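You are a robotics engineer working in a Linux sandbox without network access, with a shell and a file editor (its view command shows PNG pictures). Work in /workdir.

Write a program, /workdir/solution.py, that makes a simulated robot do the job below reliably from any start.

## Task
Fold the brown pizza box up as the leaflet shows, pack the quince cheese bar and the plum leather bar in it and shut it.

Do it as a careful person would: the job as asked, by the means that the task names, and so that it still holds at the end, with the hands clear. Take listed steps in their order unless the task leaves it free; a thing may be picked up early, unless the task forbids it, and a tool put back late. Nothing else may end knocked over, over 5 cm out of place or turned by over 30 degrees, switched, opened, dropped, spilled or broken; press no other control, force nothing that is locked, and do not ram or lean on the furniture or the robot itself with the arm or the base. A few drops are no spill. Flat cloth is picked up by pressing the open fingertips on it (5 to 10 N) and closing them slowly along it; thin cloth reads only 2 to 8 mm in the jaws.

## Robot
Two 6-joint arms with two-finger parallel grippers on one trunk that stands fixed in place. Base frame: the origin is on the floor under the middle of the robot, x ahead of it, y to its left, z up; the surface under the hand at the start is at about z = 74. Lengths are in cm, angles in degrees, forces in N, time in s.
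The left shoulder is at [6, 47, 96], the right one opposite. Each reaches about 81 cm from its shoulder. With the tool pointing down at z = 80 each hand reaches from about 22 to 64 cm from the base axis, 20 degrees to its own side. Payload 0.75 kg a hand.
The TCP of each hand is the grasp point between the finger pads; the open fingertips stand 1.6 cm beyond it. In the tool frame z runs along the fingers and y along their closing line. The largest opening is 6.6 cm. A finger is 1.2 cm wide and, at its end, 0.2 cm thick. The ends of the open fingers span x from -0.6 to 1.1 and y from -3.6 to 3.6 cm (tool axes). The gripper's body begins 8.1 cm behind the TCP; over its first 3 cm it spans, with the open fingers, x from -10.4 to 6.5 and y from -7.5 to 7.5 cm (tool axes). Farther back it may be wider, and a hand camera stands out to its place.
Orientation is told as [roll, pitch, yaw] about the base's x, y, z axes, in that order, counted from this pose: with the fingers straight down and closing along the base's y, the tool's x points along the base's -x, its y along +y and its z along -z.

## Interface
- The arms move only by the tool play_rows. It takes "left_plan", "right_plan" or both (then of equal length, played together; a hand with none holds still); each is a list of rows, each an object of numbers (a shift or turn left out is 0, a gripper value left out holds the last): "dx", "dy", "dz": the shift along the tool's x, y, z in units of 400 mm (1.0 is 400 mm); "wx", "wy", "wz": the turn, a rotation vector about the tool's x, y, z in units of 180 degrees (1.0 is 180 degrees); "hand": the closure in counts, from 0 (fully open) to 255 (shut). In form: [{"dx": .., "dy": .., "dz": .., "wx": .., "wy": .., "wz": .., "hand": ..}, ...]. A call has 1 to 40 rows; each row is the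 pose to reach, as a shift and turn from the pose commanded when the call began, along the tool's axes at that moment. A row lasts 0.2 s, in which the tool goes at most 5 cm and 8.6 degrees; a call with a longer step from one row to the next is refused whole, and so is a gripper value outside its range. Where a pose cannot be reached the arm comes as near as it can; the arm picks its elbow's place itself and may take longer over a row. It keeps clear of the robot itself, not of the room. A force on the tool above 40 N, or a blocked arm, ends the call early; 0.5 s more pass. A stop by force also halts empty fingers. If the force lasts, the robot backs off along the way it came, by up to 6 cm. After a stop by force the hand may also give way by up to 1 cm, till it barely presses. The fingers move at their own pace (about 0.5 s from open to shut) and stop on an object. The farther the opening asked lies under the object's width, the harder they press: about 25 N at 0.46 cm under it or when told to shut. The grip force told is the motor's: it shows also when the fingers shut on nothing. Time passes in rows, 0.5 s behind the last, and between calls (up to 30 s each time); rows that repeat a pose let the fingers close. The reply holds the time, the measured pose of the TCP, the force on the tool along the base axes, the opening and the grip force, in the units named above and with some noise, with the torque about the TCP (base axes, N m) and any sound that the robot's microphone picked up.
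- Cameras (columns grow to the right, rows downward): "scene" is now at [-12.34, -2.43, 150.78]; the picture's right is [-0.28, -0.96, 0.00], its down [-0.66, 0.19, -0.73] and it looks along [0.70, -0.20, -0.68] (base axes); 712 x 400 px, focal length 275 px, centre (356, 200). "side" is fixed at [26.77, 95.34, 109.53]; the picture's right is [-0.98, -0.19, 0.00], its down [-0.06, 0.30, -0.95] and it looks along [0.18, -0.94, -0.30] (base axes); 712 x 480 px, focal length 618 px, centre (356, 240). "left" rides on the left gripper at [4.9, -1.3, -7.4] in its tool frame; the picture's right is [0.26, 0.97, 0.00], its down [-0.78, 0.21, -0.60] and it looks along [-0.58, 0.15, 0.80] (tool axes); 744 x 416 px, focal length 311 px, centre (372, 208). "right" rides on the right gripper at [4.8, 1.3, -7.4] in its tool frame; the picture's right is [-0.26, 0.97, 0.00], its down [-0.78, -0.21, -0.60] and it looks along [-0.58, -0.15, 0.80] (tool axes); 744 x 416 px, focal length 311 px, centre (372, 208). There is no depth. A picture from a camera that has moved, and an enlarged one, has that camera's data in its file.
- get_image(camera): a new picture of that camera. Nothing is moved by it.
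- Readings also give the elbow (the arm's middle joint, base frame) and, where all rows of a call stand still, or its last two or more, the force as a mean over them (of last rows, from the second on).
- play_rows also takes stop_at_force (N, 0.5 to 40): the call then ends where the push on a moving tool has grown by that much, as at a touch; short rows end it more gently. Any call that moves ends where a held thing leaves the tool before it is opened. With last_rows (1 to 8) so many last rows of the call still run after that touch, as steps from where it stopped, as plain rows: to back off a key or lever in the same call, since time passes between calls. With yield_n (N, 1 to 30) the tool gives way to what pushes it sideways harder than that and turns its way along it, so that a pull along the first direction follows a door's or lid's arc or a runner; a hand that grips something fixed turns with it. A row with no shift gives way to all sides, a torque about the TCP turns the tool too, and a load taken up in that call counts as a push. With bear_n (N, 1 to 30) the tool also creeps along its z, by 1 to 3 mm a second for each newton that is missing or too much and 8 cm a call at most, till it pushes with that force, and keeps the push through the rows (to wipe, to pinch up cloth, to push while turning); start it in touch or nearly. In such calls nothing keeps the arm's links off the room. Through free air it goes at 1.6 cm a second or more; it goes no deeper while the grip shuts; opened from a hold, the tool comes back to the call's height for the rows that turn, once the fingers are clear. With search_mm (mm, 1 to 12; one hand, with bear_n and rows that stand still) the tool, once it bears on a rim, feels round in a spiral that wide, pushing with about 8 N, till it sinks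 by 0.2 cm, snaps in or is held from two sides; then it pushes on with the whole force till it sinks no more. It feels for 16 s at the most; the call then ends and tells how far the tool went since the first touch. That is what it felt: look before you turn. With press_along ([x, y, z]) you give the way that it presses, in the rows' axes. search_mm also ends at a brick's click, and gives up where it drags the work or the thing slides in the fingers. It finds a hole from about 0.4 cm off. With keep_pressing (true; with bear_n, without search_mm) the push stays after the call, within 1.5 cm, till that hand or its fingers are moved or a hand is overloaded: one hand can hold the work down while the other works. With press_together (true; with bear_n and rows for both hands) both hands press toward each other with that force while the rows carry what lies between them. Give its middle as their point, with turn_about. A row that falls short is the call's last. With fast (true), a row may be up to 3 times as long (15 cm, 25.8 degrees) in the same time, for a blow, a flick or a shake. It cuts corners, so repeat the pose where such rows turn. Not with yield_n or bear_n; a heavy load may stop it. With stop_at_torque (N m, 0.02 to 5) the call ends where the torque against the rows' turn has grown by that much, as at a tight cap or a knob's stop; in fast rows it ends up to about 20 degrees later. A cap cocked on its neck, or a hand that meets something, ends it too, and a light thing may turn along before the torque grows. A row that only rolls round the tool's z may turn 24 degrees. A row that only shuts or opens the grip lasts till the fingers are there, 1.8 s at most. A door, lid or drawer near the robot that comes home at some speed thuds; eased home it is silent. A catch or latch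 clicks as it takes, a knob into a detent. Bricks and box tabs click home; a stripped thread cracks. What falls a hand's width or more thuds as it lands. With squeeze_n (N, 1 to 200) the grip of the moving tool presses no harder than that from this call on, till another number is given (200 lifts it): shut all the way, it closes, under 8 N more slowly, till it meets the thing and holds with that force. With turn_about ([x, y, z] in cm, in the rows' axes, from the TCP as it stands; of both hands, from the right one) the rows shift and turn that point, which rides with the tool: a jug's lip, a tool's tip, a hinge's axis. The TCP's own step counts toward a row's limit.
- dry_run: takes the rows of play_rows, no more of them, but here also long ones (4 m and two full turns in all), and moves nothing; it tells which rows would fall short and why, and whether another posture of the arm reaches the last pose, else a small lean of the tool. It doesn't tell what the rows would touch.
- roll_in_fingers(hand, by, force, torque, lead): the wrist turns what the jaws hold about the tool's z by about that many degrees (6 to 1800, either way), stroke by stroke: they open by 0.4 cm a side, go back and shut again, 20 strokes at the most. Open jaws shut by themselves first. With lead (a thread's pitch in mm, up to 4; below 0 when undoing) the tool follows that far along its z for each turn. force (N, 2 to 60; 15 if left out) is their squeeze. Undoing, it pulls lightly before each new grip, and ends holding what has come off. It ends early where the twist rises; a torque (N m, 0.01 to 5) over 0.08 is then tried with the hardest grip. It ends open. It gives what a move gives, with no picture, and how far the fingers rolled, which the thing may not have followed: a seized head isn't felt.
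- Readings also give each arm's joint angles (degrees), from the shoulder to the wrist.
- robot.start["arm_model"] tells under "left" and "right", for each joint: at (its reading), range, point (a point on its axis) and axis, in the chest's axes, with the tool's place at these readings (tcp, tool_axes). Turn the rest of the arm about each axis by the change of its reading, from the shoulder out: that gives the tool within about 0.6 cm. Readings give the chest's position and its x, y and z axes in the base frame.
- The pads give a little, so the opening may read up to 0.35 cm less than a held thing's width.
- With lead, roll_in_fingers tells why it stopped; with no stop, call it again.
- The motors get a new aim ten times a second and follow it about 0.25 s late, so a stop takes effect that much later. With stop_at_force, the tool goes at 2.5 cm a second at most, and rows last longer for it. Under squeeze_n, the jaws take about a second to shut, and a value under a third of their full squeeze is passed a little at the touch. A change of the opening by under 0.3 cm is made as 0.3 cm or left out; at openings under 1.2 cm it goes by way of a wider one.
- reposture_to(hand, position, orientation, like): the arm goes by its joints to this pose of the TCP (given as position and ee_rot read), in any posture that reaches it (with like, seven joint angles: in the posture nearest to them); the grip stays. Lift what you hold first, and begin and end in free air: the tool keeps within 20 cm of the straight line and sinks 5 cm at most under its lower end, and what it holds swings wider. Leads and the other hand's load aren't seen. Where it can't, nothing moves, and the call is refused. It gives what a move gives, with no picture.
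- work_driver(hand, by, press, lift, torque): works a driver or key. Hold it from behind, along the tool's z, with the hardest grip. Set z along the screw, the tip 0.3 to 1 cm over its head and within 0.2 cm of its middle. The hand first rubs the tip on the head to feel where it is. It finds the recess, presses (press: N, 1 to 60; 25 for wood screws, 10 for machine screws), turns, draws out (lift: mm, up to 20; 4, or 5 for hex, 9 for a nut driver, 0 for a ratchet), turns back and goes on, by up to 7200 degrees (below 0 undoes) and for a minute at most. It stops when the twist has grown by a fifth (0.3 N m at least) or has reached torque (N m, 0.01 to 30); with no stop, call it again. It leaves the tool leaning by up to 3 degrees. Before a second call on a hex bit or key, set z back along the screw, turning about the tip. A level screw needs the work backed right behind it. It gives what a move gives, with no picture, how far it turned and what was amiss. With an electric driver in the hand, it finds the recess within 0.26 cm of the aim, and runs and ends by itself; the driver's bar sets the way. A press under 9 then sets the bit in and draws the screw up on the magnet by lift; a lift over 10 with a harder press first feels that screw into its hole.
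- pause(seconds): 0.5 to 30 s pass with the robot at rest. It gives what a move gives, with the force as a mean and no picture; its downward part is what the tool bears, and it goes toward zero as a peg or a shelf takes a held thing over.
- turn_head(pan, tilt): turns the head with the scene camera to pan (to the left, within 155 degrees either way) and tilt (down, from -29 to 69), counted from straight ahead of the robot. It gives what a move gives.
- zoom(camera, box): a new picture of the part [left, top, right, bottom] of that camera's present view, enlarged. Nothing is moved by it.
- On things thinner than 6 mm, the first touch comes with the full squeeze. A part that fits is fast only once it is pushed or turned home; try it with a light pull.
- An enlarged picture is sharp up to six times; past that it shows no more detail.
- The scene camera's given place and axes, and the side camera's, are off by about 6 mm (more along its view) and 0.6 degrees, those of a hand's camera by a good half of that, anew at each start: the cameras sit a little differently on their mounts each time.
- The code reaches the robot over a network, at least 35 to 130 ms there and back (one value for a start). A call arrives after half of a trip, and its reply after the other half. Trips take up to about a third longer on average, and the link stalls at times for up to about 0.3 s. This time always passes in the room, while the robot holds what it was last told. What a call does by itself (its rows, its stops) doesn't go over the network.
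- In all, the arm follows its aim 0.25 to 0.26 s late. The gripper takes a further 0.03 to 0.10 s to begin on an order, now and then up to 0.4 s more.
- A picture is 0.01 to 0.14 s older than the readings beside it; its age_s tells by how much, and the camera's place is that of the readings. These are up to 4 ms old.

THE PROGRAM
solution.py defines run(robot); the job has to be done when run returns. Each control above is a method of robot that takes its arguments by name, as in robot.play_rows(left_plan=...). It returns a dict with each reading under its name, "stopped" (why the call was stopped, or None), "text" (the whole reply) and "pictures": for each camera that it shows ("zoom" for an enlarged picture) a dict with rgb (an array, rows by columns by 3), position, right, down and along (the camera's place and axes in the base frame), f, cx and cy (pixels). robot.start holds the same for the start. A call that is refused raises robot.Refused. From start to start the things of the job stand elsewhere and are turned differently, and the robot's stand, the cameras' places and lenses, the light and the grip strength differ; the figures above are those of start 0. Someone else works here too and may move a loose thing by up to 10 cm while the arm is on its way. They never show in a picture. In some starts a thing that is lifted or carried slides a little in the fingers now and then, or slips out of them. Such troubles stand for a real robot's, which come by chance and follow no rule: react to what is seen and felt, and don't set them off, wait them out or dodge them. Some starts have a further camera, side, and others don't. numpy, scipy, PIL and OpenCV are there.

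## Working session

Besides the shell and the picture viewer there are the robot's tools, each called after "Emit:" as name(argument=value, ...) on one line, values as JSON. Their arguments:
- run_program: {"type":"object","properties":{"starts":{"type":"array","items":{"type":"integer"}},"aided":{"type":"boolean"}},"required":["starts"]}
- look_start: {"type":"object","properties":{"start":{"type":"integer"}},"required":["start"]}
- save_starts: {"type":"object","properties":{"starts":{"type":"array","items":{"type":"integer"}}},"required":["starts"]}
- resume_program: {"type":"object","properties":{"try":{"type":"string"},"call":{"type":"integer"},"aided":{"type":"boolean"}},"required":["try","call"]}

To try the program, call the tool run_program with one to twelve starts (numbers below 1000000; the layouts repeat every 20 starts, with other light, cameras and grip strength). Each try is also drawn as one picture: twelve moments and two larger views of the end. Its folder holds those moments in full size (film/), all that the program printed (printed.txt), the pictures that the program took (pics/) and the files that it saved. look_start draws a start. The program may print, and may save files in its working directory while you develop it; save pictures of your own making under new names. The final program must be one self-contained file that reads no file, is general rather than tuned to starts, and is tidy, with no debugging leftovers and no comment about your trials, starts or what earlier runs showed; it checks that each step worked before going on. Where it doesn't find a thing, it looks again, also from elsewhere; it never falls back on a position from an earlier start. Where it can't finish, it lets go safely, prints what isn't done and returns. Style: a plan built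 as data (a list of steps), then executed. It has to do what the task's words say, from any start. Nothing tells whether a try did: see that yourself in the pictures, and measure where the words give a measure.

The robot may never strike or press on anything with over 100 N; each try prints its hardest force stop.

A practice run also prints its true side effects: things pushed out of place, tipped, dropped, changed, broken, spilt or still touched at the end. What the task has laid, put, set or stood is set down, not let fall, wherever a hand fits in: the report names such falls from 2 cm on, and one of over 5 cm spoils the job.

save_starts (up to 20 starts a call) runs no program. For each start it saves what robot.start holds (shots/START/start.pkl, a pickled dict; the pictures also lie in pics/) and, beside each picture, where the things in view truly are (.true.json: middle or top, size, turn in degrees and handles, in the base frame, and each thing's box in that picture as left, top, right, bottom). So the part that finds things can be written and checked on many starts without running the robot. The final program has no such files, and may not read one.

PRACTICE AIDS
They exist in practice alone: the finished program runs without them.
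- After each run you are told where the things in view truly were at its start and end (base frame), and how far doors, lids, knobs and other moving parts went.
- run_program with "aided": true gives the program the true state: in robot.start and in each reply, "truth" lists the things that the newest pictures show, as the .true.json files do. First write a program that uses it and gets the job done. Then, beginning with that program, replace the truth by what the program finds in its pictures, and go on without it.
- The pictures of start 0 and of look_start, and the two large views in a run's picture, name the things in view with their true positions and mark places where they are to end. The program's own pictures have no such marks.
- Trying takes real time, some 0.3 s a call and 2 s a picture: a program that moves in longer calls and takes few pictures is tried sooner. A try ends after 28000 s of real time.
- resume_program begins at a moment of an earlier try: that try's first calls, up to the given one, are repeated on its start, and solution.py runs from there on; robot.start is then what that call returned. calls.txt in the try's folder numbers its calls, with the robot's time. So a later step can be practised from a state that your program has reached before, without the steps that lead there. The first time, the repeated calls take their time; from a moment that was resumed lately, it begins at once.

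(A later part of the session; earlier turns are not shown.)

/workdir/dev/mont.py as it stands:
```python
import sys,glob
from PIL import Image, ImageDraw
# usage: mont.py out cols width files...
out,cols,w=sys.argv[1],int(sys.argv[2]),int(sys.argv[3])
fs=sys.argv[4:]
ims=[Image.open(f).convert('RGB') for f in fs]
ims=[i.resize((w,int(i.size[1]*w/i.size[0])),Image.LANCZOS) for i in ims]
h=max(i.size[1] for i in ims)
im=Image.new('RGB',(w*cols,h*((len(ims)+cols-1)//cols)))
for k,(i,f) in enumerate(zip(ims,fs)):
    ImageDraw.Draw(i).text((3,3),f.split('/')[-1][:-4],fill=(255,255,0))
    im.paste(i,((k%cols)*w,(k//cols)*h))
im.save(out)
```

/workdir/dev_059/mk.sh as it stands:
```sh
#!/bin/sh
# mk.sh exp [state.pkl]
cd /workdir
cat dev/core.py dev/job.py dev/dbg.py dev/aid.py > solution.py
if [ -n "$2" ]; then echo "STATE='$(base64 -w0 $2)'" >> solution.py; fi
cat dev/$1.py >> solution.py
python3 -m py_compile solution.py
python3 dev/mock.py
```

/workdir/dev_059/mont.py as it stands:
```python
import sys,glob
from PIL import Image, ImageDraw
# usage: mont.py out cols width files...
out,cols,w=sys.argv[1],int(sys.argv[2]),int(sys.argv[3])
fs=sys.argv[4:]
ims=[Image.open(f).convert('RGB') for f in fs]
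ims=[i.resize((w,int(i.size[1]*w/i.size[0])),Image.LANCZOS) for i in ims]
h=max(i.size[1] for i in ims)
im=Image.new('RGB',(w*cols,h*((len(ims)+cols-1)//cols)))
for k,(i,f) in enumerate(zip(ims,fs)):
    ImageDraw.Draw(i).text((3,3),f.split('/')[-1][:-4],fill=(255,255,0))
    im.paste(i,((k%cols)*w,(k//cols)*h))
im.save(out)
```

```bash
cd /workdir && sed -n 720,1095p dev/job.py
```

```text
            raise Failed("the flap is not between the fingers")
        h.move("left", *up, pace=2)
        show(h, "back up", "left")
        self.raised = h.opening("left") > 0.15
        h.move("left", *down, pace=2)
        h.move("left", *leave)
        self.leave_front()

    def fold_rim(self, sign):
        """Folds a wing (sign 1 or -1) or the flap (0): a finger goes under it, the other hand holds the lid, the finger goes round."""
        h, part = self.hands, SIDES[sign] + "lid wing" if sign else "lid flap"
        self.bring("near wing" if sign < 0 else "lid")
        crease, out = (self.at(7.7 * sign, 26.4, CARD / 2), self.way(sign, 0)) if sign else (self.at(0, 30.65, CARD / 2), self.way(0, 1))
        axes = lean(self.pose[2] - 90, 45, -90 * sign if sign else 180)

        def pose(angle, force=0.0, back=0.0, up=0.0, width=0.0):
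            lever, radius = self.way(0, 1, -1) * width * 0.354, np.interp(angle, (10, 60), (4.3 if sign else 3.4, 3.6))
            push = force * (Z * cosd(angle + 9) - out * sind(angle + 9))
            tip = crease + radius * (out * cosd(angle) + Z * sind(angle)) + self.way(0, back, up)
            return tip - lever, axes, closure(width), np.r_[push, np.cross(lever, push) / 100]

        wide, goal = JAWS * abs(sign), min(172, (167 if sign else 138) + 5 * (self.angles[part] > 45))
        self.take_front()
        h.move("right", self.on_front(pitch=max(0.0, (14 - self.angles["back wall"]) * 0.55)), spin=2)
        self.expect({part: 92 if sign else 74})
        self.travel(clear=12, left=pose(15, back=6, width=wide))
        h.settle("left", within=0.15, rounds=2)
        h.move("left", pose(15, width=wide), pace=1.5, squeeze_n=8)
        show(h, "under", "left")
        h.move("right", self.on_front(), spin=2)
        self.leave_front()
        pin = [(self.at(-1.3 * sign, END_AT + 13 * cosd(slope), 0.5 + 13 * sind(slope)), lean(self.pose[2] + 90, 28), closure(5))
               for slope in (25, 12, 0)]
        self.travel(clear=12, right=pin[0])
        h.move("right", *pin[1:], pin[2] + (bearing(18),), pace=0.8)
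        h.move("left", *[pose(a, 2.5, width=wide) for a in range(17, 81, 7)],
               *[pose(a, 3.0, width=wide * max(0, (104 - a) / 24)) for a in range(80, 129, 6)])
        show(h, "at 128", "left", "right")
        with suppress(Failed):
            h.settle("left", within=0.4, rounds=2)
            h.move("left", *[pose(a, 3.0 + max(0, a - 150) / 6) for a in np.r_[128:goal:6, goal, goal]])
            if h.force("left") < 18:
                h.settle("left", within=0.5, rounds=1)
        show(h, "over", "left")
        h.arms["left"].trim = np.zeros(6)
        h.move("left", *[pose(a, (a - 60) / 30) for a in np.r_[goal:59:-12]], pose(60, 0, 5, 2), pose(60, 0, 7, 8))
        h.move("right", *pin[::-1], pace=1.5)
        self.goes[part] += 1

    def wing_folded(self, part):
        """From 55 degrees on the head sees a wing against the lid and may miss its edge; then it is folded over three times."""
        return self.angles[part] >= (84 if self.goes[part] < 3 else 55)

    # ------------------------------------------------------------ the bars
    def carry_way(self, source, target, clear, wanted=15):
        """The first of the right hand's ways to take a bar from one place to another that is easy enough, else the easiest; and its ease."""
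        on_card, best = drawn(panel_outlines(self.pose, self.angles)), (None, -999)
        cants, tilts = ((0, 12, -12), (0, 12, 24, 36)) if clear < WALL else ((0,), (0, 12, 24))
        for cant, tilt, a, b in product(cants, tilts, (0, 180), (0, 180)):
            ends = [np.r_[place[:2], place[2] + turned, CARD * on_map(on_card, place[None])[0]] for place, turned in ((source, a), (target, b))]
            way = self.either("right", carry_stages(*ends, tilt, cant, clear))
            best = max(best, (way, self.ease("right", way)), key=lambda choice: choice[1])
            if best[1] > wanted:
                break
        return best

    def holds_bar(self):
        return abs(self.hands.opening("right") - BAR_WIDE) < 0.4

    def carry(self, name, target, clear):
        """Takes a bar to a place; from above it, the hand's camera first checks that it is still where it was seen."""
        h, wanted = self.hands, 15 + 6 * self.earlier((name, "grip"))
        for _ in range(3):
            (above, *_), _ = self.carry_way(self.bar(name), target, clear, wanted)
            self.travel(right=above[1])
            h.settle("right", within=0.15)
            place, score = search_bar(h.picture("right"), name, self.bar(name), 11, 0.2)
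            note_bar(self, name, place, score)
            if score < 0.4 or (clear > WALL and self.beyond_walls(np.r_[place[:2], TABLE]) < 6):
                raise Failed(f"the {name} is not where it was")
            if np.linalg.norm((place - self.bar(name))[:2]) < 1.2 and abs(wrap(2 * (place - self.bar(name))[2])) < 20:
                break
            self.bars[name] = place
        self.take_along(name, self.carry_way(self.bar(name), target, clear, wanted)[0])

    def take_along(self, name, stages):
        """Grips a bar and carries it; if the arm is stopped on the way, the bar is put back."""
        h, (above, take, lift, across, lower, leave) = self.hands, stages
        self.set_down = None
        self.confirm()
        h.move("right", above[1], *take, pace=1.2, squeeze_n=6)
        self.goes[name, "grip"] = 0
        for leg, pace in ((lift, 2.5), (across, 2.0), (lower, 1.0)):
            show(h, "carry", "right")
            if not self.holds_bar():
                raise Failed(f"the {name} is not between the fingers")
            try:
                h.move("right", *leg, pace=pace)
            except Failed:
                if self.holds_bar() and leg is not lower:
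                    h.move("right", *lift[::-1], take[-1], pace=1.5)
                raise
        show(h, "put", "right")
        h.move("right", *leave, pace=1.5, jolts=1)
        self.set_down = name

    def room_needed(self):
        """How far each cell of the map is from where the box will lie or slide."""
        poses = [self.pose + (STATIONS["walls"][0] - self.pose) * t for t in np.linspace(0, 1, 9)]
        swept = drawn([outline for pose in poses for outline in panel_outlines(pose, self.angles)])
        return np.minimum(distance_to(swept) - 3, distance_to(drawn([WORK_AREA] if self.locked else [WORK_AREA, ROLL_LANE])))

    def in_the_way(self):
        free = self.room_needed()
        return [name for name in BAR_HUES if free[drawn([oblong(self.bar(name), BAR_LONG, BAR_WIDE)])].min() <= 0]

    def is_clear(self):
        self.find_bars()
        return not self.in_the_way()

    def within_reach(self, place):
        return self.carry_way(place, STATIONS["lid"][0] + (2.8, 0, 90), OVER_WALL)[1] > 6

    def easiest(self, ways):
        return max(ways, key=lambda way: min(12, self.ease("right", way)))

    def slide(self, stages):
        h, (above, press, pull, leave) = self.hands, stages
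        self.travel(clear=12, right=above[0])
        h.settle("right")
        h.move("right", *press, pace=0.4)
        h.move("right", *pull, *leave, pace=0.8)

    def nudge(self, name, others):
        """Slides a bar that the jaws cannot take, under the fingertips, to where they can."""
        source = self.bar(name)
        free = (distance_to(drawn(others + panel_outlines(self.pose, self.angles))) > 1) & (distance_to(~self.table) > 1)
        toward = unit(np.r_[HANDY - source[:2], 0])
        for far, aside in product((6, 10, 14), (0, -35, 35, -70, 70)):
            slide = rot(Z, aside) @ toward * far
            if on_map(free, oblong(source + slide, BAR_LONG, BAR_WIDE)).all() and self.carry_way(source + slide, source + slide, OVER_BAR)[1] > 12:
                ways = [nudge_stages(source, BAR_HIGH + 0.3, slide, lean(azimuth, tilt)) for tilt in (15, 30, 45) for azimuth in range(0, 360, 20)]
                return self.slide(self.easiest(ways))
        raise Failed(f"the {name} is out of reach")

    def set_aside(self, name):
        """Moves a bar to the nearest free place on the table from which it can be packed."""
        source, others = self.bar(name), [oblong(self.bar(other), BAR_LONG, BAR_WIDE) for other in BAR_HUES if other != name]
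        if self.carry_way(source, source, OVER_BAR)[1] < 6:
            return self.nudge(name, others)
        free = (self.room_needed() > 0.5) & (distance_to(~self.table) > 2.5) & (distance_to(drawn(others)) > 3) & (self.room > 5)
        places = [vec(*place) for place in product(range(30, 64, 2), range(-45, -8), (0, 90))]
        places = [place for place in places if on_map(free, np.r_[oblong(place, BAR_LONG, BAR_WIDE), oblong(place, 3, BAR_WIDE)]).all()]
        for place in sorted(places, key=lambda place: np.linalg.norm(place[:2] - source[:2]) + 0.3 * np.linalg.norm(place[:2] - (35, -35)))[:120:3]:
            if self.carry_way(place, place, OVER_BAR)[1] > 15 and self.within_reach(place) and self.carry_way(source, place, OVER_BAR)[1] > 5:
                return self.carry(name, place, OVER_BAR)
        raise Failed(f"there is no free place for the {name}")

    def clear_away(self):
        self.set_aside(max(self.in_the_way(), key=lambda name: self.bar(name)[0]))

    def seat(self, name):
        return np.r_[self.at(SEATS[name], 0.3)[:2], self.pose[2] + 90]

    def beyond_walls(self, points):
        """How far points are outside the walls; less than 0 inside."""
        return np.abs(self.in_box(points)[..., :2]).max(-1) - SIDE_AT

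    def fingers_fit(self, tip, axes):
        """Whether the open fingers at this pose are clear of the walls."""
        points = tip + FINGERS @ axes.T
        gaps = self.beyond_walls(points[points[:, 2] < TABLE + WALL + 0.6])
        return (gaps > 0.9).all() or (gaps < -0.6).all()

    def examine(self, name):
        """Measures how a bar lies in, on or beside the box, with the head and from three sides with the right hand's camera."""
        middle = np.r_[self.bar(name)[:2], TABLE + 3]
        self.park()
        views = [self.zoom(middle[None], 14)]
        poses = [(middle + axes @ vec(3.8, 0.8, -11.3), axes, OPEN) for axes in (lean(45, 8, roll) for roll in range(0, 360, 20))]
        poses = sorted((pose for pose in poses if self.ease("right", [[pose]]) > 8), key=lambda pose: self.hands.arms["right"].motors_at(*pose[:2])[5])
        for pose in poses[::len(poses) // 3 + 1]:
            self.travel(clear=12, right=pose)
            views.append(self.hands.picture("right"))
        place, misfit = fit_bar(views, name, middle)
        note_lie(self, name, views, middle, place, misfit)
        if misfit > 0.3:
            raise Failed(f"the {name} does not look as it should")
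        return place

    def recover(self, name):
        """Takes a fallen bar to its seat; where the jaws cannot grip it, the fingertips slide it away from the wall instead."""
        place, seat = self.fallen[name], self.seat(name)
        (middle, axes), source, (pitch, roll) = bar_frame(place), place[:4] - (0, 0, 0, BAR_HIGH / 2), place[4:]
        inside = self.beyond_walls(middle) < 0
        crowded = inside and name == PLUM and place[3] < 3.2
        ways = [self.either("right", carry_stages(source, np.r_[seat + (0, 0, turned), CARD], tilt, 0, OVER_WALL + 3, min(pitch, tilt + 15)))
                for tilt in sorted((0, 12, 24), key=lambda tilt: abs(tilt - pitch)) for turned in (0, 180)]
        ways = [way for way in ways if self.fingers_fit(*way[1][0][:2]) and self.ease("right", way) > 0]
        if ways and abs(roll) < 25 and not crowded:
            way = self.easiest(ways)
            self.travel(clear=12, right=way[0][1])
            self.hands.settle("right", within=0.15)
            self.take_along(name, way)
        else:
            slide = unit((self.at(SEATS[name] * crowded, 0) - middle) * (1, 1, 0)) * (3 if inside else -6)
            high = place[3] + 1 / (2 * np.abs(axes[2]) / BAR_SIZE).max()
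            self.slide(self.either("right", nudge_stages(middle, high, slide, lean(place[2] + 90, 0))))

    def pack(self, name):
        if name in self.fallen:
            return self.recover(name)
        self.bring("lid")
        if self.within_reach(self.bar(name)):
            self.carry(name, self.seat(name), OVER_WALL)
        else:
            self.set_aside(name)

    def packed(self, name):
        """A bar in or near the box is looked at closely, unless it was set down and is seen on its seat."""
        self.find_bars()
        place, self.fallen = self.bar(name), {}
        off = place - self.seat(name)
        if self.set_down == name and np.linalg.norm(off[:2]) < 1.4 and abs(wrap(2 * off[2])) < 24:
            return True
        if self.beyond_walls(np.r_[place[:2], TABLE]) > 7.5:
            return False
        self.fallen[name] = self.examine(name)
        corners, (low, high) = self.in_box(bar_corners(self.fallen[name])), BERTHS[name]
        return ((low < corners) & (corners < high)).all()

    # ------------------------------------------------------------ the lid
    def on_lid(self, wall, lid, far):
        """The left fingertips' pose against the lid's outer face, far from its crease."""
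        tip = self.at(0, END_AT, CARD / 2) + WALL * self.heading(wall) + far * self.heading(wall + lid) + 0.5 * self.heading(wall + lid - 90)
        return tip, lean(self.pose[2] - 90, 45, 180), SHUT

    def on_flap(self, lid, flap, back=0.0):
        """The right fingertips' pose against the flap's outer face."""
        tip = self.at(0, END_AT, CARD / 2 + WALL) + 16.17 * self.heading(90 + lid) + 2.8 * self.heading(90 + lid + flap)
        return tip + 0.3 * self.heading(lid + flap) + self.way(0, -back, back / 3), lean(self.pose[2] + 90, 50), SHUT

    def heading(self, angle):
        return self.way(0, cosd(angle), sind(angle))

    def behind_lid(self, wall, lid, far):
        tip, axes, _ = self.on_lid(wall, lid, far)
        self.travel(clear=13, left=(tip + self.way(0, 6), axes, SHUT))

    def before_front(self, gap):
        """The right fingertips' pose before the front wall, where they keep the box from sliding."""
        return self.at(0, -END_AT - gap, 3), lean(self.pose[2] + 90, 50), SHUT

    def draw_back(self):
        self.hands.move("right", (self.at(0, -16, 9), lean(self.pose[2] + 90, 30), SHUT))

    def tip_flat_lid(self):
        """With the box held by its front wall, the left fingertips push the lid upright and then over the box."""
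        h = self.hands
        self.bring("lid")
        self.take_front()
        h.move("right", self.on_front(force=6))
        wall, lid = np.clip(self.angles["back wall"] - 5, 5, 45), max(0.0, self.angles["lid"])
        self.expect({"back wall": 50, "lid": 0})
        self.behind_lid(wall, lid, 14)
        h.move("left", *[self.on_lid(a, lid, 14) for a in np.arange(wall, 90, 4)], *[self.on_lid(90, lid + a, 14) for a in (0, 4, 8, 12)], pace=1.5)
        show(h, "up", "left")
        self.leave_front(4.6)
        self.draw_back()
        h.move("right", self.before_front(3), self.before_front(0.5), pace=1.5)
        h.move("left", *[self.on_lid(90, a, 14 - a / 30) for a in np.r_[lid + 16:64:4, 64]], pace=1.5)
        self.draw_back()

    def tip_bent_lid(self):
        """A lid that was bent before is pushed at its crease, so that its wings clear the ears."""
        h, lid = self.hands, self.angles["lid"]
        self.travel(right=self.before_front(3))
        h.move("right", self.before_front(0.5), pace=1.0)
        self.expect({"back wall": 50, "lid": lid})
        self.behind_lid(40, lid, 1.5)
        h.move("left", *[self.on_lid(a, lid, 1.5) for a in range(40, 91, 5)], pace=1.0)
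        show(h, "up", "left")
        h.move("left", *[self.on_lid(90, *place) for place in np.linspace((lid, 1.5), (64, 11.9), 12)])
        self.draw_back()

    def tuck_flap(self, goal):
        """The right fingertips push the flap in while the left ones lower the lid; tells whether it stays down."""
        h = self.hands
        self.expect({"back wall": 90, "lid": 64})
        self.travel(right=self.on_flap(64, 30, 4))
        show(h, "low", "left", "right")
        view = self.zoom_on_box()
        note_look(self, view)
        self.pose = fit_box(view, self.pose, self.angles, (12, 6, 3, 3), ("back wall", "lid", "lid flap"))[0]
        note_seen(self, self.angles, 0)
        if Evidence(view).misfit(self.pose, self.angles) > 0.25:
            raise Failed("the lid has not come over the box")
        h.play({"left": h.straight("left", [self.on_lid(90, 64, 11.9)]), "right": h.straight("right", [self.on_flap(64, 30, 1)])})
        h.settle("left", "right", within=0.15, rounds=2)
        h.move("right", *[self.on_flap(64, flap) for flap in np.linspace(32, goal, 11)], pace=1.0)
        show(h, "pushed", "left", "right")
        lids = range(66, 77, 2)
        h.play({"left": h.straight("left", [self.on_lid(90, lid, 11.9) for lid in lids]),
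                "right": h.straight("right", [self.on_flap(lid, goal) for lid in lids])})
        show(h, "in", "left", "right")
        h.move("right", self.on_flap(76, goal, 8), pace=1.0)
        h.move("left", *[self.on_lid(90, lid, 11.9) for lid in (*range(78, 95, 2), 94, 94)])
        show(h, "shut", "left")
        h.move("left", *[self.on_lid(90, lid, 11.9) for lid in (90, 87, 84, 80, 64, 64, 64)], pace=1.0)
        self.angles = Evidence(self.zoom_on_box()).scan(self.pose, self.angles, {"lid": range(58, 95, 4)}, 0)
        show(h, f"lid {self.angles['lid']}", "left")
        return self.angles["lid"] > 80

    def shut_lid(self):
        (self.tip_flat_lid if self.angles["lid"] < 25 else self.tip_bent_lid)()
        if any(self.tuck_flap(goal) for goal in (112, 117, 122)):
            self.expect({"lid flap": 90})


# ---------------------------------------------------------------- the plan
Step = namedtuple("Step", "what act done goes")
SIDE_DONE, EAR_DONE = {"far side": 87.5, "near side": 82}, 87


def folded(least, *parts):
    return lambda job: all(job.angles[part] >= least for part in parts)


CLEAR = Step("move the bars out of the way", Job.clear_away, Job.is_clear, 6)
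PLAN = [
    Step("find the flat box", Job.find_box, lambda job: job.room is not None, 2),
    Step("measure the arms against it", Job.calibrate, lambda job: job.calibrated, 3),
    CLEAR,
    Step("fold the far side up", lambda job: job.fold_side(1), lambda job: job.stands("far side"), 16),
    Step("fold the near side up", lambda job: job.fold_side(-1), lambda job: job.stands("near side"), 16),
    Step("turn the back ears in", lambda job: job.fold_ears(1), folded(EAR_DONE, "far back ear", "near back ear"), 4),
    Step("lift the end of the inner wall", Job.lift_inner_wall, folded(8, "inner wall"), 7),
    CLEAR,
    Step("turn the front ears in", lambda job: job.fold_ears(-1), folded(EAR_DONE, "far front ear", "near front ear"), 4),
    Step("roll the front wall over the ears and lock its tabs", Job.fold_front, lambda job: job.locked, 4),
    Step("fold the back wall up", Job.raise_back, lambda job: job.raised, 3),
    CLEAR,
    Step("fold the near wing", lambda job: job.fold_rim(-1), lambda job: job.wing_folded("near lid wing"), 5),
    Step("fold the far wing", lambda job: job.fold_rim(1), lambda job: job.wing_folded("far lid wing"), 5),
    Step("fold the flap", lambda job: job.fold_rim(0), folded(55, "lid flap"), 4),
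    Step("pack the " + QUINCE, lambda job: job.pack(QUINCE), lambda job: job.packed(QUINCE), 7),
    Step("pack the " + PLUM, lambda job: job.pack(PLUM), lambda job: job.packed(PLUM), 7),
    Step("shut the lid", Job.shut_lid, folded(85, "back wall", "lid"), 4),
]


def carry_out(job, step):
    """Repeats a step, with a look after each go, till it is seen to be done; tells whether it is."""
    for go in range(step.goes + 1):
        try:
            if job.calibrated and (go or job.unsure):
                job.park()
                job.look()
            if step.done(job):
                return True
            if go < step.goes:
                mark(job, step)
                step.act(job)
        except (Failed, ValueError, job.hands.robot.Refused) as trouble:
            print(f"Could not {step.what} at this go: {trouble}")
            job.back_off()
    return False


def run(robot):
    job = Job(robot)
    for k, step in enumerate(PLAN):
        if not carry_out(job, step):
            print("Not done: " + "; ".join(later.what for later in PLAN[k:] if later is not CLEAR))
            return
    print("The box is folded, packed and shut.")
```

```bash
cd /workdir && sed -n 560,720p runs/109_start133/calls.txt | cut -c1-150 | awk '{print}' | grep -v play_rows | head -70; ls runs/109_start133 runs/109_start133/film; ls runs/109_start133/pics | grep png | tail -45 | tr '\n' ' '
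```

```text
572 1074.5 s zoom
573 1075.8 s get_image
577 1081.5 s get_image
578 1081.6 s zoom
585 1101.1 s zoom
586 1102.0 s get_image
587 1102.1 s get_image
592 1109.4 s get_image
593 1109.6 s zoom
600 1125.7 s zoom
601 1126.9 s get_image
607 1135.6 s get_image
608 1135.8 s zoom
615 1154.7 s zoom
616 1155.6 s get_image
617 1155.8 s zoom
619 1162.3 s get_image
621 1166.7 s get_image
623 1171.1 s get_image
626 1174.6 s zoom
638 1204.8 s zoom
647 1219.6 s zoom
649 1224.7 s zoom
runs/109_start133:
calls.txt
film
film.png
pics
printed.txt
solution.py

runs/109_start133/film:
00_0s.png
01_33s.png
02_70s.png
03_126s.png
04_224s.png
05_355s.png
06_534s.png
07_647s.png
08_797s.png
09_992s.png
10_1102s.png
11_1225s.png
431_zoom.png 435_zoom.png 442_zoom.png 450_zoom.png 457_zoom.png 463_zoom.png 470_zoom.png 485_zoom.png 489_zoom.png 501_zoom.png 502_scene.png 506_zoom.png 511_zoom.png 515_zoom.png 537_zoom.png 543_zoom.png 565_zoom.png 570_zoom.png 575_zoom.png 581_zoom.png 601_zoom.png 605_zoom.png 626_zoom.png 627_scene.png 631_right.png 632_zoom.png 639_zoom.png 640_scene.png 641_scene.png 646_right.png 647_zoom.png 654_zoom.png 655_scene.png 661_right.png 662_zoom.png 669_zoom.png 670_scene.png 671_zoom.png 673_right.png 675_right.png 677_right.png 680_zoom.png 692_zoom.png 702_zoom.png 704_zoom.png 
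```

```bash
cd /workdir && P=runs/109_start133/pics && python3 dev/mont.py tmp/m133.png 3 640 $P/654_zoom.png $P/662_zoom.png $P/669_zoom.png $P/671_zoom.png $P/673_right.png $P/675_right.png $P/677_right.png $P/692_zoom.png $P/704_zoom.png
```

```text
(no output)
```

View /workdir/tmp/m133.png

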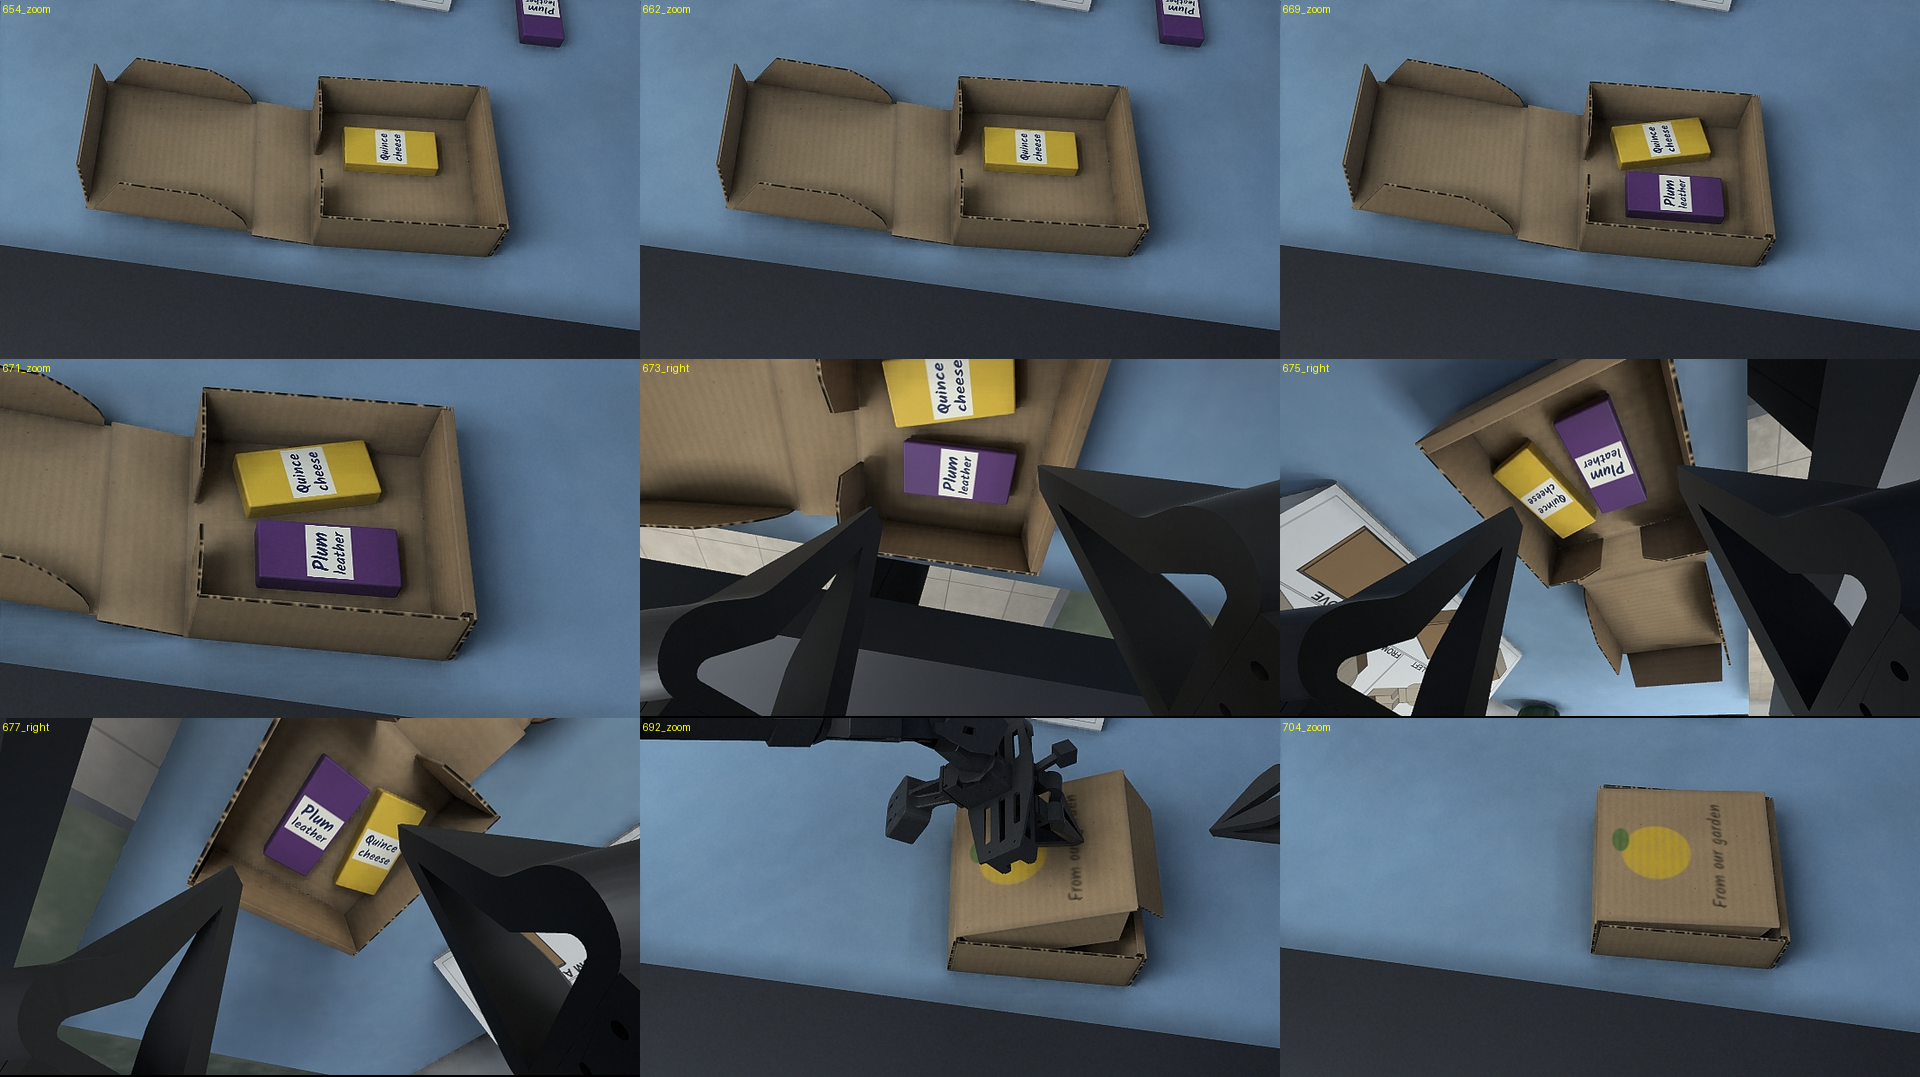

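```bash
cd /workdir && cat dev/z1.py; cat dev/mk.sh; for s in 60 62 64 65 67 70 73 74 76 77 78 79; do echo "== $s"; tail -4 runs/092_start$s/printed.txt | cut -c1-330; done
```

```text
# staged drops: DROPS = {name: [(u, v, yaw), ...]}
DROPS={}; SKIP=False; DROPPED=set()
def bar_truth(job,name):
    t=TRUTH.get(name)
    if t:
        p=to_mine(job,(*t['centre'][:2],t['yaw'])); o,a=frame(job.pose); uv=(p[:2]-o[:2])@a[:2,:2]
        builtins.print(f'[{NCALL[0]}]',name[:4],'uv',F1(uv),'z',f"{t['centre'][2]-74:.1f}",'yaw',f'{wrap(p[2]-job.pose[2]):.0f}','tilt',t.get('tilt'),'fresh' if name in FRESH else 'old')
_carry=Job.carry
def carry(s,name,target,clear):
    if clear<WALL or not DROPS.get(name): return _carry(s,name,target,clear)
    u,v,yaw=DROPS[name].pop(0); h=s.hands; move=h.move; cs=globals()['carry_stages']
    def stages(source,target,tilt,cant,clear):
        a=list(cs(source,target,tilt,cant,clear)); tip,axes,_=a[3][-1]
        a[4]=[(tip,axes,SHUT)]; a[5]=[(tip,axes,closure(5.2))]*4+[(tip+Z*2,axes,closure(5.2))]
        return a
    globals()['carry_stages']=stages
    try: _carry(s,name,np.r_[s.at(u,v)[:2],s.pose[2]+90+yaw],clear)
    finally: globals()['carry_stages']=cs
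    DROPPED.add(name)
    raise Failed('staged drop')
Job.carry=carry
_packed=Job.packed
def packed(s,name):
    if SKIP and name in DROPPED:
        s.find_bars(); bar_truth(s,name); return True
    r=_packed(s,name); bar_truth(s,name); return r
Job.packed=packed
#!/bin/sh
# mk.sh extra ["try:call try:call ..."] [python line]
cd /workdir
cat dev/core.py dev/see.py dev/job.py dev/dbg.py dev/$1.py > solution.py
if [ -n "$2" ]; then echo "STATES={}" >> solution.py
for s in $2; do d=runs/${s%:*}; n=${s#*:}; t=$(grep -m1 "^== \[$n\]" $d/out.txt | sed 's/.* t=\([0-9]*\).*/\1/')
echo "STATES[$t]='$(base64 -w0 $d/state_$n.pkl)'" >> solution.py; done; fi
if [ -n "$3" ]; then echo "$3" >> solution.py; fi
python3 -m py_compile solution.py
== 60
[602] The box is folded, packed and shut.
== 62
[614] The box is folded, packed and shut.
== 64
[735] The box is folded, packed and shut.
== 65
[654] The box is folded, packed and shut.
== 67
[74] Could not move the bars out of the way at this go: a hand fell short of its place
[564] The box is folded, packed and shut.
== 70
[638] The box is folded, packed and shut.
== 73
[613] The box is folded, packed and shut.
== 74
[647] The box is folded, packed and shut.
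== 76
[263] Could not fold the near side up at this go: stopped (right hand): the held thing left the tool; the commanded pose is now the meas
[659] The box is folded, packed and shut.
== 77
[129] Could not fold the far side up at this go: stopped (left hand): the held thing left the tool; the commanded pose is now the measur
[626] The box is folded, packed and shut.
== 78
[652] The box is folded, packed and shut.
== 79
[80] Could not move the bars out of the way at this go: the quince cheese bar is not between the fingers
[662] Could not pack the quince cheese bar at this go: the quince cheese bar is not between the fingers
[724] The box is folded, packed and shut.
```

```bash
cd /workdir && cat dev/see.py | sed -n 1,170p; cat dev/aid.py | head -120
```

```text
# ---------------------------------------------------------------- the table and the bars
BAR_SIZE = BAR_LONG, BAR_WIDE, BAR_HIGH = vec(9.5, 4.6, 1.7)
BAR_CORNERS = np.array(list(product((-0.5, 0.5), repeat=3))) * BAR_SIZE
QUINCE, PLUM = "quince cheese bar", "plum leather bar"
# The mix of red, green and blue in which each bar stands out, and the level that parts it from all else.
BAR_HUES = {QUINCE: (vec(0, 1, -1), 0.15), PLUM: (vec(0.5, -1, 0.5), 0.06)}
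MAP_FROM, MAP_CELL, MAP_SIZE = vec(15, -60), 0.5, (130, 260)


def chroma(rgb):
    soft = cv2.GaussianBlur(rgb.astype(np.float32), (0, 0), 0.7)
    return soft / (soft.sum(2, keepdims=True) + 20)


def ground(corner, cell, size, high=0.0):
    """A grid of points on a level."""
    steps = [corner[k] + cell * np.arange(size[k]) for k in (0, 1)]
    return np.stack(np.meshgrid(*steps, [TABLE + high], indexing="ij"), -1)[:, :, 0]


def oblong(place, long, wide):
    return place[:2] + np.array([(1, 1), (-1, 1), (-1, -1), (1, -1)]) * (long / 2, wide / 2) @ rot(Z, place[2])[:2, :2].T


def drawn(outlines, corner=MAP_FROM, cell=MAP_CELL, size=MAP_SIZE):
    """The cells of a grid that lie in any of these outlines."""
    cells = np.zeros(size, np.uint8)
    for outline in outlines:
        cv2.fillPoly(cells, [np.round((outline[:, :2] - corner)[:, ::-1] / cell * 16).astype(np.int32)], 1, shift=4)
    return cells > 0


def distance_to(cells):
    return cv2.distanceTransform((~cells).astype(np.uint8), cv2.DIST_L2, 5) * MAP_CELL


def on_map(values, points):
    i, j = np.clip(np.round((points[:, :2] - MAP_FROM) / MAP_CELL).astype(int), 0, np.subtract(MAP_SIZE, 1)).T
    return values[i, j]


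def panel_outlines(pose, angles):
    return [origin + np.c_[corners, 0 * corners[:, 0]] @ axes.T
            for origin, axes, (*_, corners) in zip(*placements(pose, angles), PANELS.values())]


def map_table(view, known):
    """Which cells of the map are table, and how far each is from what stands on it; the known outlines count as table."""
    pixels, beside = project(view, ground(MAP_FROM, MAP_CELL, MAP_SIZE)), distance_to(drawn(known))
    blue, light = sample(chroma(view["rgb"]) @ (Z - X).astype(np.float32), pixels), sample(brightness(view["rgb"]), pixels)
    ring = (beside > 2) & (beside < 6)
    table = ((blue > np.median(blue[ring]) - 0.055) & (light > 0.55 * np.median(light[ring]))) | (beside < 2)
    table = cv2.morphologyEx(table.astype(np.uint8), cv2.MORPH_OPEN, np.ones((5, 5), np.uint8))
    table = cv2.morphologyEx(table, cv2.MORPH_CLOSE, np.ones((3, 3), np.uint8))
    hull = cv2.fillConvexPoly(np.zeros_like(table), cv2.convexHull(cv2.findNonZero(table)), 1)
    standing = cv2.morphologyEx(hull - table, cv2.MORPH_OPEN, np.ones((13, 13), np.uint8)) > 0
    return table > 0, distance_to(standing) - distance_to(~standing)


def search_bar(view, name, middle, reach, cell):
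    """The place (x, y, yaw) at which a bar's shape best covers its colour, and how well it does."""
    mix, level = BAR_HUES[name]
    half = int(7 / cell)
    size = 2 * (int(reach / cell) + half) + 1
    corner = middle[:2] - cell * (size // 2)
    grid = ground(corner, cell, (size, size), BAR_HIGH / 2)
    like = np.clip((sample(chroma(view["rgb"]), project(view, grid)) @ mix.astype(np.float32) - level) / 0.06 + 0.5, 0, 1) * in_view(view, grid)
    best = (-1.0, None)
    for yaw in range(-90, 90, 3):
        bar, label, around = (drawn([oblong(vec(0, 0, yaw), *sizes)], -cell * half, cell, (2 * half + 1,) * 2)
                              for sizes in ((BAR_LONG, BAR_WIDE), (4, BAR_WIDE + 3), (BAR_LONG + 3, BAR_WIDE + 3)))
        ends, rim = bar & ~label, around & ~bar
        shape = (ends + 0.3 * (bar & label) - rim) / ends.sum()
        score = cv2.matchTemplate(like.astype(np.float32), shape.astype(np.float32), cv2.TM_CCORR)
        score = cv2.GaussianBlur(score, (0, 0), 0.25 / cell)
        i, j = np.unravel_index(score.argmax(), score.shape)
        if score[i, j] > best[0]:
            best = score[i, j], np.r_[grid[i + half, j + half, :2], yaw]
    return best[1], best[0]


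def bar_frame(place):
    """Middle and axes of a bar that lies anyhow, at a place (x, y, yaw, height of its middle, pitch, roll)."""
    return vec(place[0], place[1], TABLE + place[3]), Rotation.from_euler("ZYX", place[[2, 4, 5]], degrees=True).as_matrix()


def bar_corners(place):
    middle, axes = bar_frame(place)
    return middle + BAR_CORNERS @ axes.T


def bar_outline(view, name, middle):
    """The convex outline of what has a bar's colour in a picture, around a point."""
    mix, level = BAR_HUES[name]
    hue, around = chroma(view["rgb"]) @ mix.astype(np.float32), np.zeros(view["rgb"].shape[:2], np.uint8)
    cv2.fillConvexPoly(around, cv2.convexHull(project(view, middle + np.sign(BAR_CORNERS) * (9, 9, 3)).astype(np.int32)), 1)
    level = max(level, 0.6 * np.percentile(hue[around > 0], 99))
    return cv2.convexHull(cv2.findNonZero(cv2.morphologyEx(around * (hue > level), cv2.MORPH_OPEN, np.ones((5, 5), np.uint8))))


def fit_bar(views, name, middle):
    """The lowest place at which a bar covers its colour in all these pictures and little else; and the misfit that is left."""
    outlines = [(view, bar_outline(view, name, middle)) for view in views]
    outlines = [(view, outline.astype(np.float32), cv2.contourArea(outline)) for view, outline in outlines if outline is not None]
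    if len(outlines) < 2:
        raise Failed(f"the {name} is not where it was")

    def misfit(place):
        corners, total = bar_corners(place), 0.0
        for view, outline, area in outlines:
            shape = cv2.convexHull(project(view, corners).astype(np.float32))
            shared, whole = cv2.intersectConvexConvex(shape, outline)[0], cv2.contourArea(shape)
            total += (area - shared + 0.15 * (whole - shared)) / max(area, whole)
        return total / len(outlines) + 0.01 * place[3] + 0.1 * max(0.0, TABLE - corners[:, 2].min())

    bounds = [(middle[0] - 7, middle[0] + 7), (middle[1] - 7, middle[1] + 7), (-180, 180), (0.8, 7.5), (0, 80), (-90, 90)]
    best = differential_evolution(misfit, bounds, popsize=12, maxiter=120, tol=0.003, seed=0, polish=False)
    return best.x, best.fun


# ---------------------------------------------------------------- the folds as a picture shows them
SLABS = [np.array([(u, v, z) for u, v in corners for z in (0, CARD)]) for *_, corners in PANELS.values()]
RANGES = {"side": (0, 100), "ear": (-45, 110), "wing": (0, 110), "flap": (0, 130), "wall": (0, 110), "top": (0, 110), "lid": (0, 100)}
CHAINS = (("front wall", "wall top", "inner wall"), ("back wall", "lid"))


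def fluted_edges():
    """Which rim points lie on cut edges across the flutes; those show as dark dashed lines."""
    beyond = (RIM_POINT + 0.12 * RIM_OUT)[:, :2].astype(np.float32)
    joined = [any(cv2.pointPolygonTest(corners.astype(np.float32), point.tolist(), False) > 0 for *_, corners in PANELS.values()) for point in beyond]
    return np.flatnonzero((np.abs(RIM_ALONG[:, 1]) > 0.6) & (RIM_POINT[:, 2] < CARD / 2) & ~np.array(joined))


FLUTED = fluted_edges()


class Evidence:
    """Tells how well a pose and a set of angles explain a picture: by what is card-coloured and by the dark cut edges."""

    def __init__(self, view):
        self.view, colours = view, chroma(view["rgb"])
        warm = colours[..., 0] - colours[..., 2]
        card, table = np.percentile(warm[warm > 0.02], 60), np.percentile(warm[warm < 0.02], 20)
        light = np.log(brightness(view["rgb"]) + 10)
        lit = np.clip((light - np.median(light[warm > card]) + 0.65) / 0.2, 0, 1)
        self.card = (np.clip(2 * warm / card - 0.4, 0, 1) - np.clip(2 * warm / table - 0.4, 0, 1) * lit).astype(np.float32)
        self.card[colours @ BAR_HUES[PLUM][0] > BAR_HUES[PLUM][1]] = 0
        lines = cv2.morphologyEx(light, cv2.MORPH_BLACKHAT, np.ones((5, 5), np.uint8))
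        self.lines = cv2.GaussianBlur(np.clip(lines / 0.35, 0, 1), (0, 0), 0.7)

    def dim_foot(self, pose):
        """The foot of the near side is dark at any angle, so it does not count as a cut edge."""
        origin, axes = frame(pose)
        ends = project(self.view, origin + np.array([(-8.25, -15, 0.15), (-8.25, 15, 0.15)]) @ axes.T)
        foot = cv2.line(np.zeros(self.lines.shape, np.uint8), *ends.astype(int).tolist(), 1, 7) > 0
        self.lines[foot] = np.minimum(self.lines[foot], 0.3)

    def cover(self, placement):
        mask = np.zeros(self.card.shape, np.uint8)
        for origin, axes, slab in zip(*placement, SLABS):
            corners = np.round((project(self.view, origin + slab @ axes.T) - 1) * 16).astype(np.int32)
            cv2.fillConvexPoly(mask, cv2.convexHull(corners), 1, shift=4)
        return cv2.erode(mask, np.ones((2, 2), np.uint8))

    def score(self, pose, angles):
        view, placement = self.view, placements(pose, angles)
        axes = placement[1][RIM_PANEL[FLUTED]]
        points = rim_points(placement, FLUTED) + axes[:, :, 2] * (CARD / 2 - 0.02)
def look(job):
    view=job.zoom_on_box(); log('look',job,view=view)
    if not MOCK:
        job.pose=to_mine(job,true_pose())
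        for p in PANELS:
            if p in FRESH and 'now' in TRUTH[p]: job.angles[p]=TRUTH[p]['now']
    if 'bars' in job.unsure: job.find_bars()
    job.unsure.clear()
Job.look=look
NOTES=True
```

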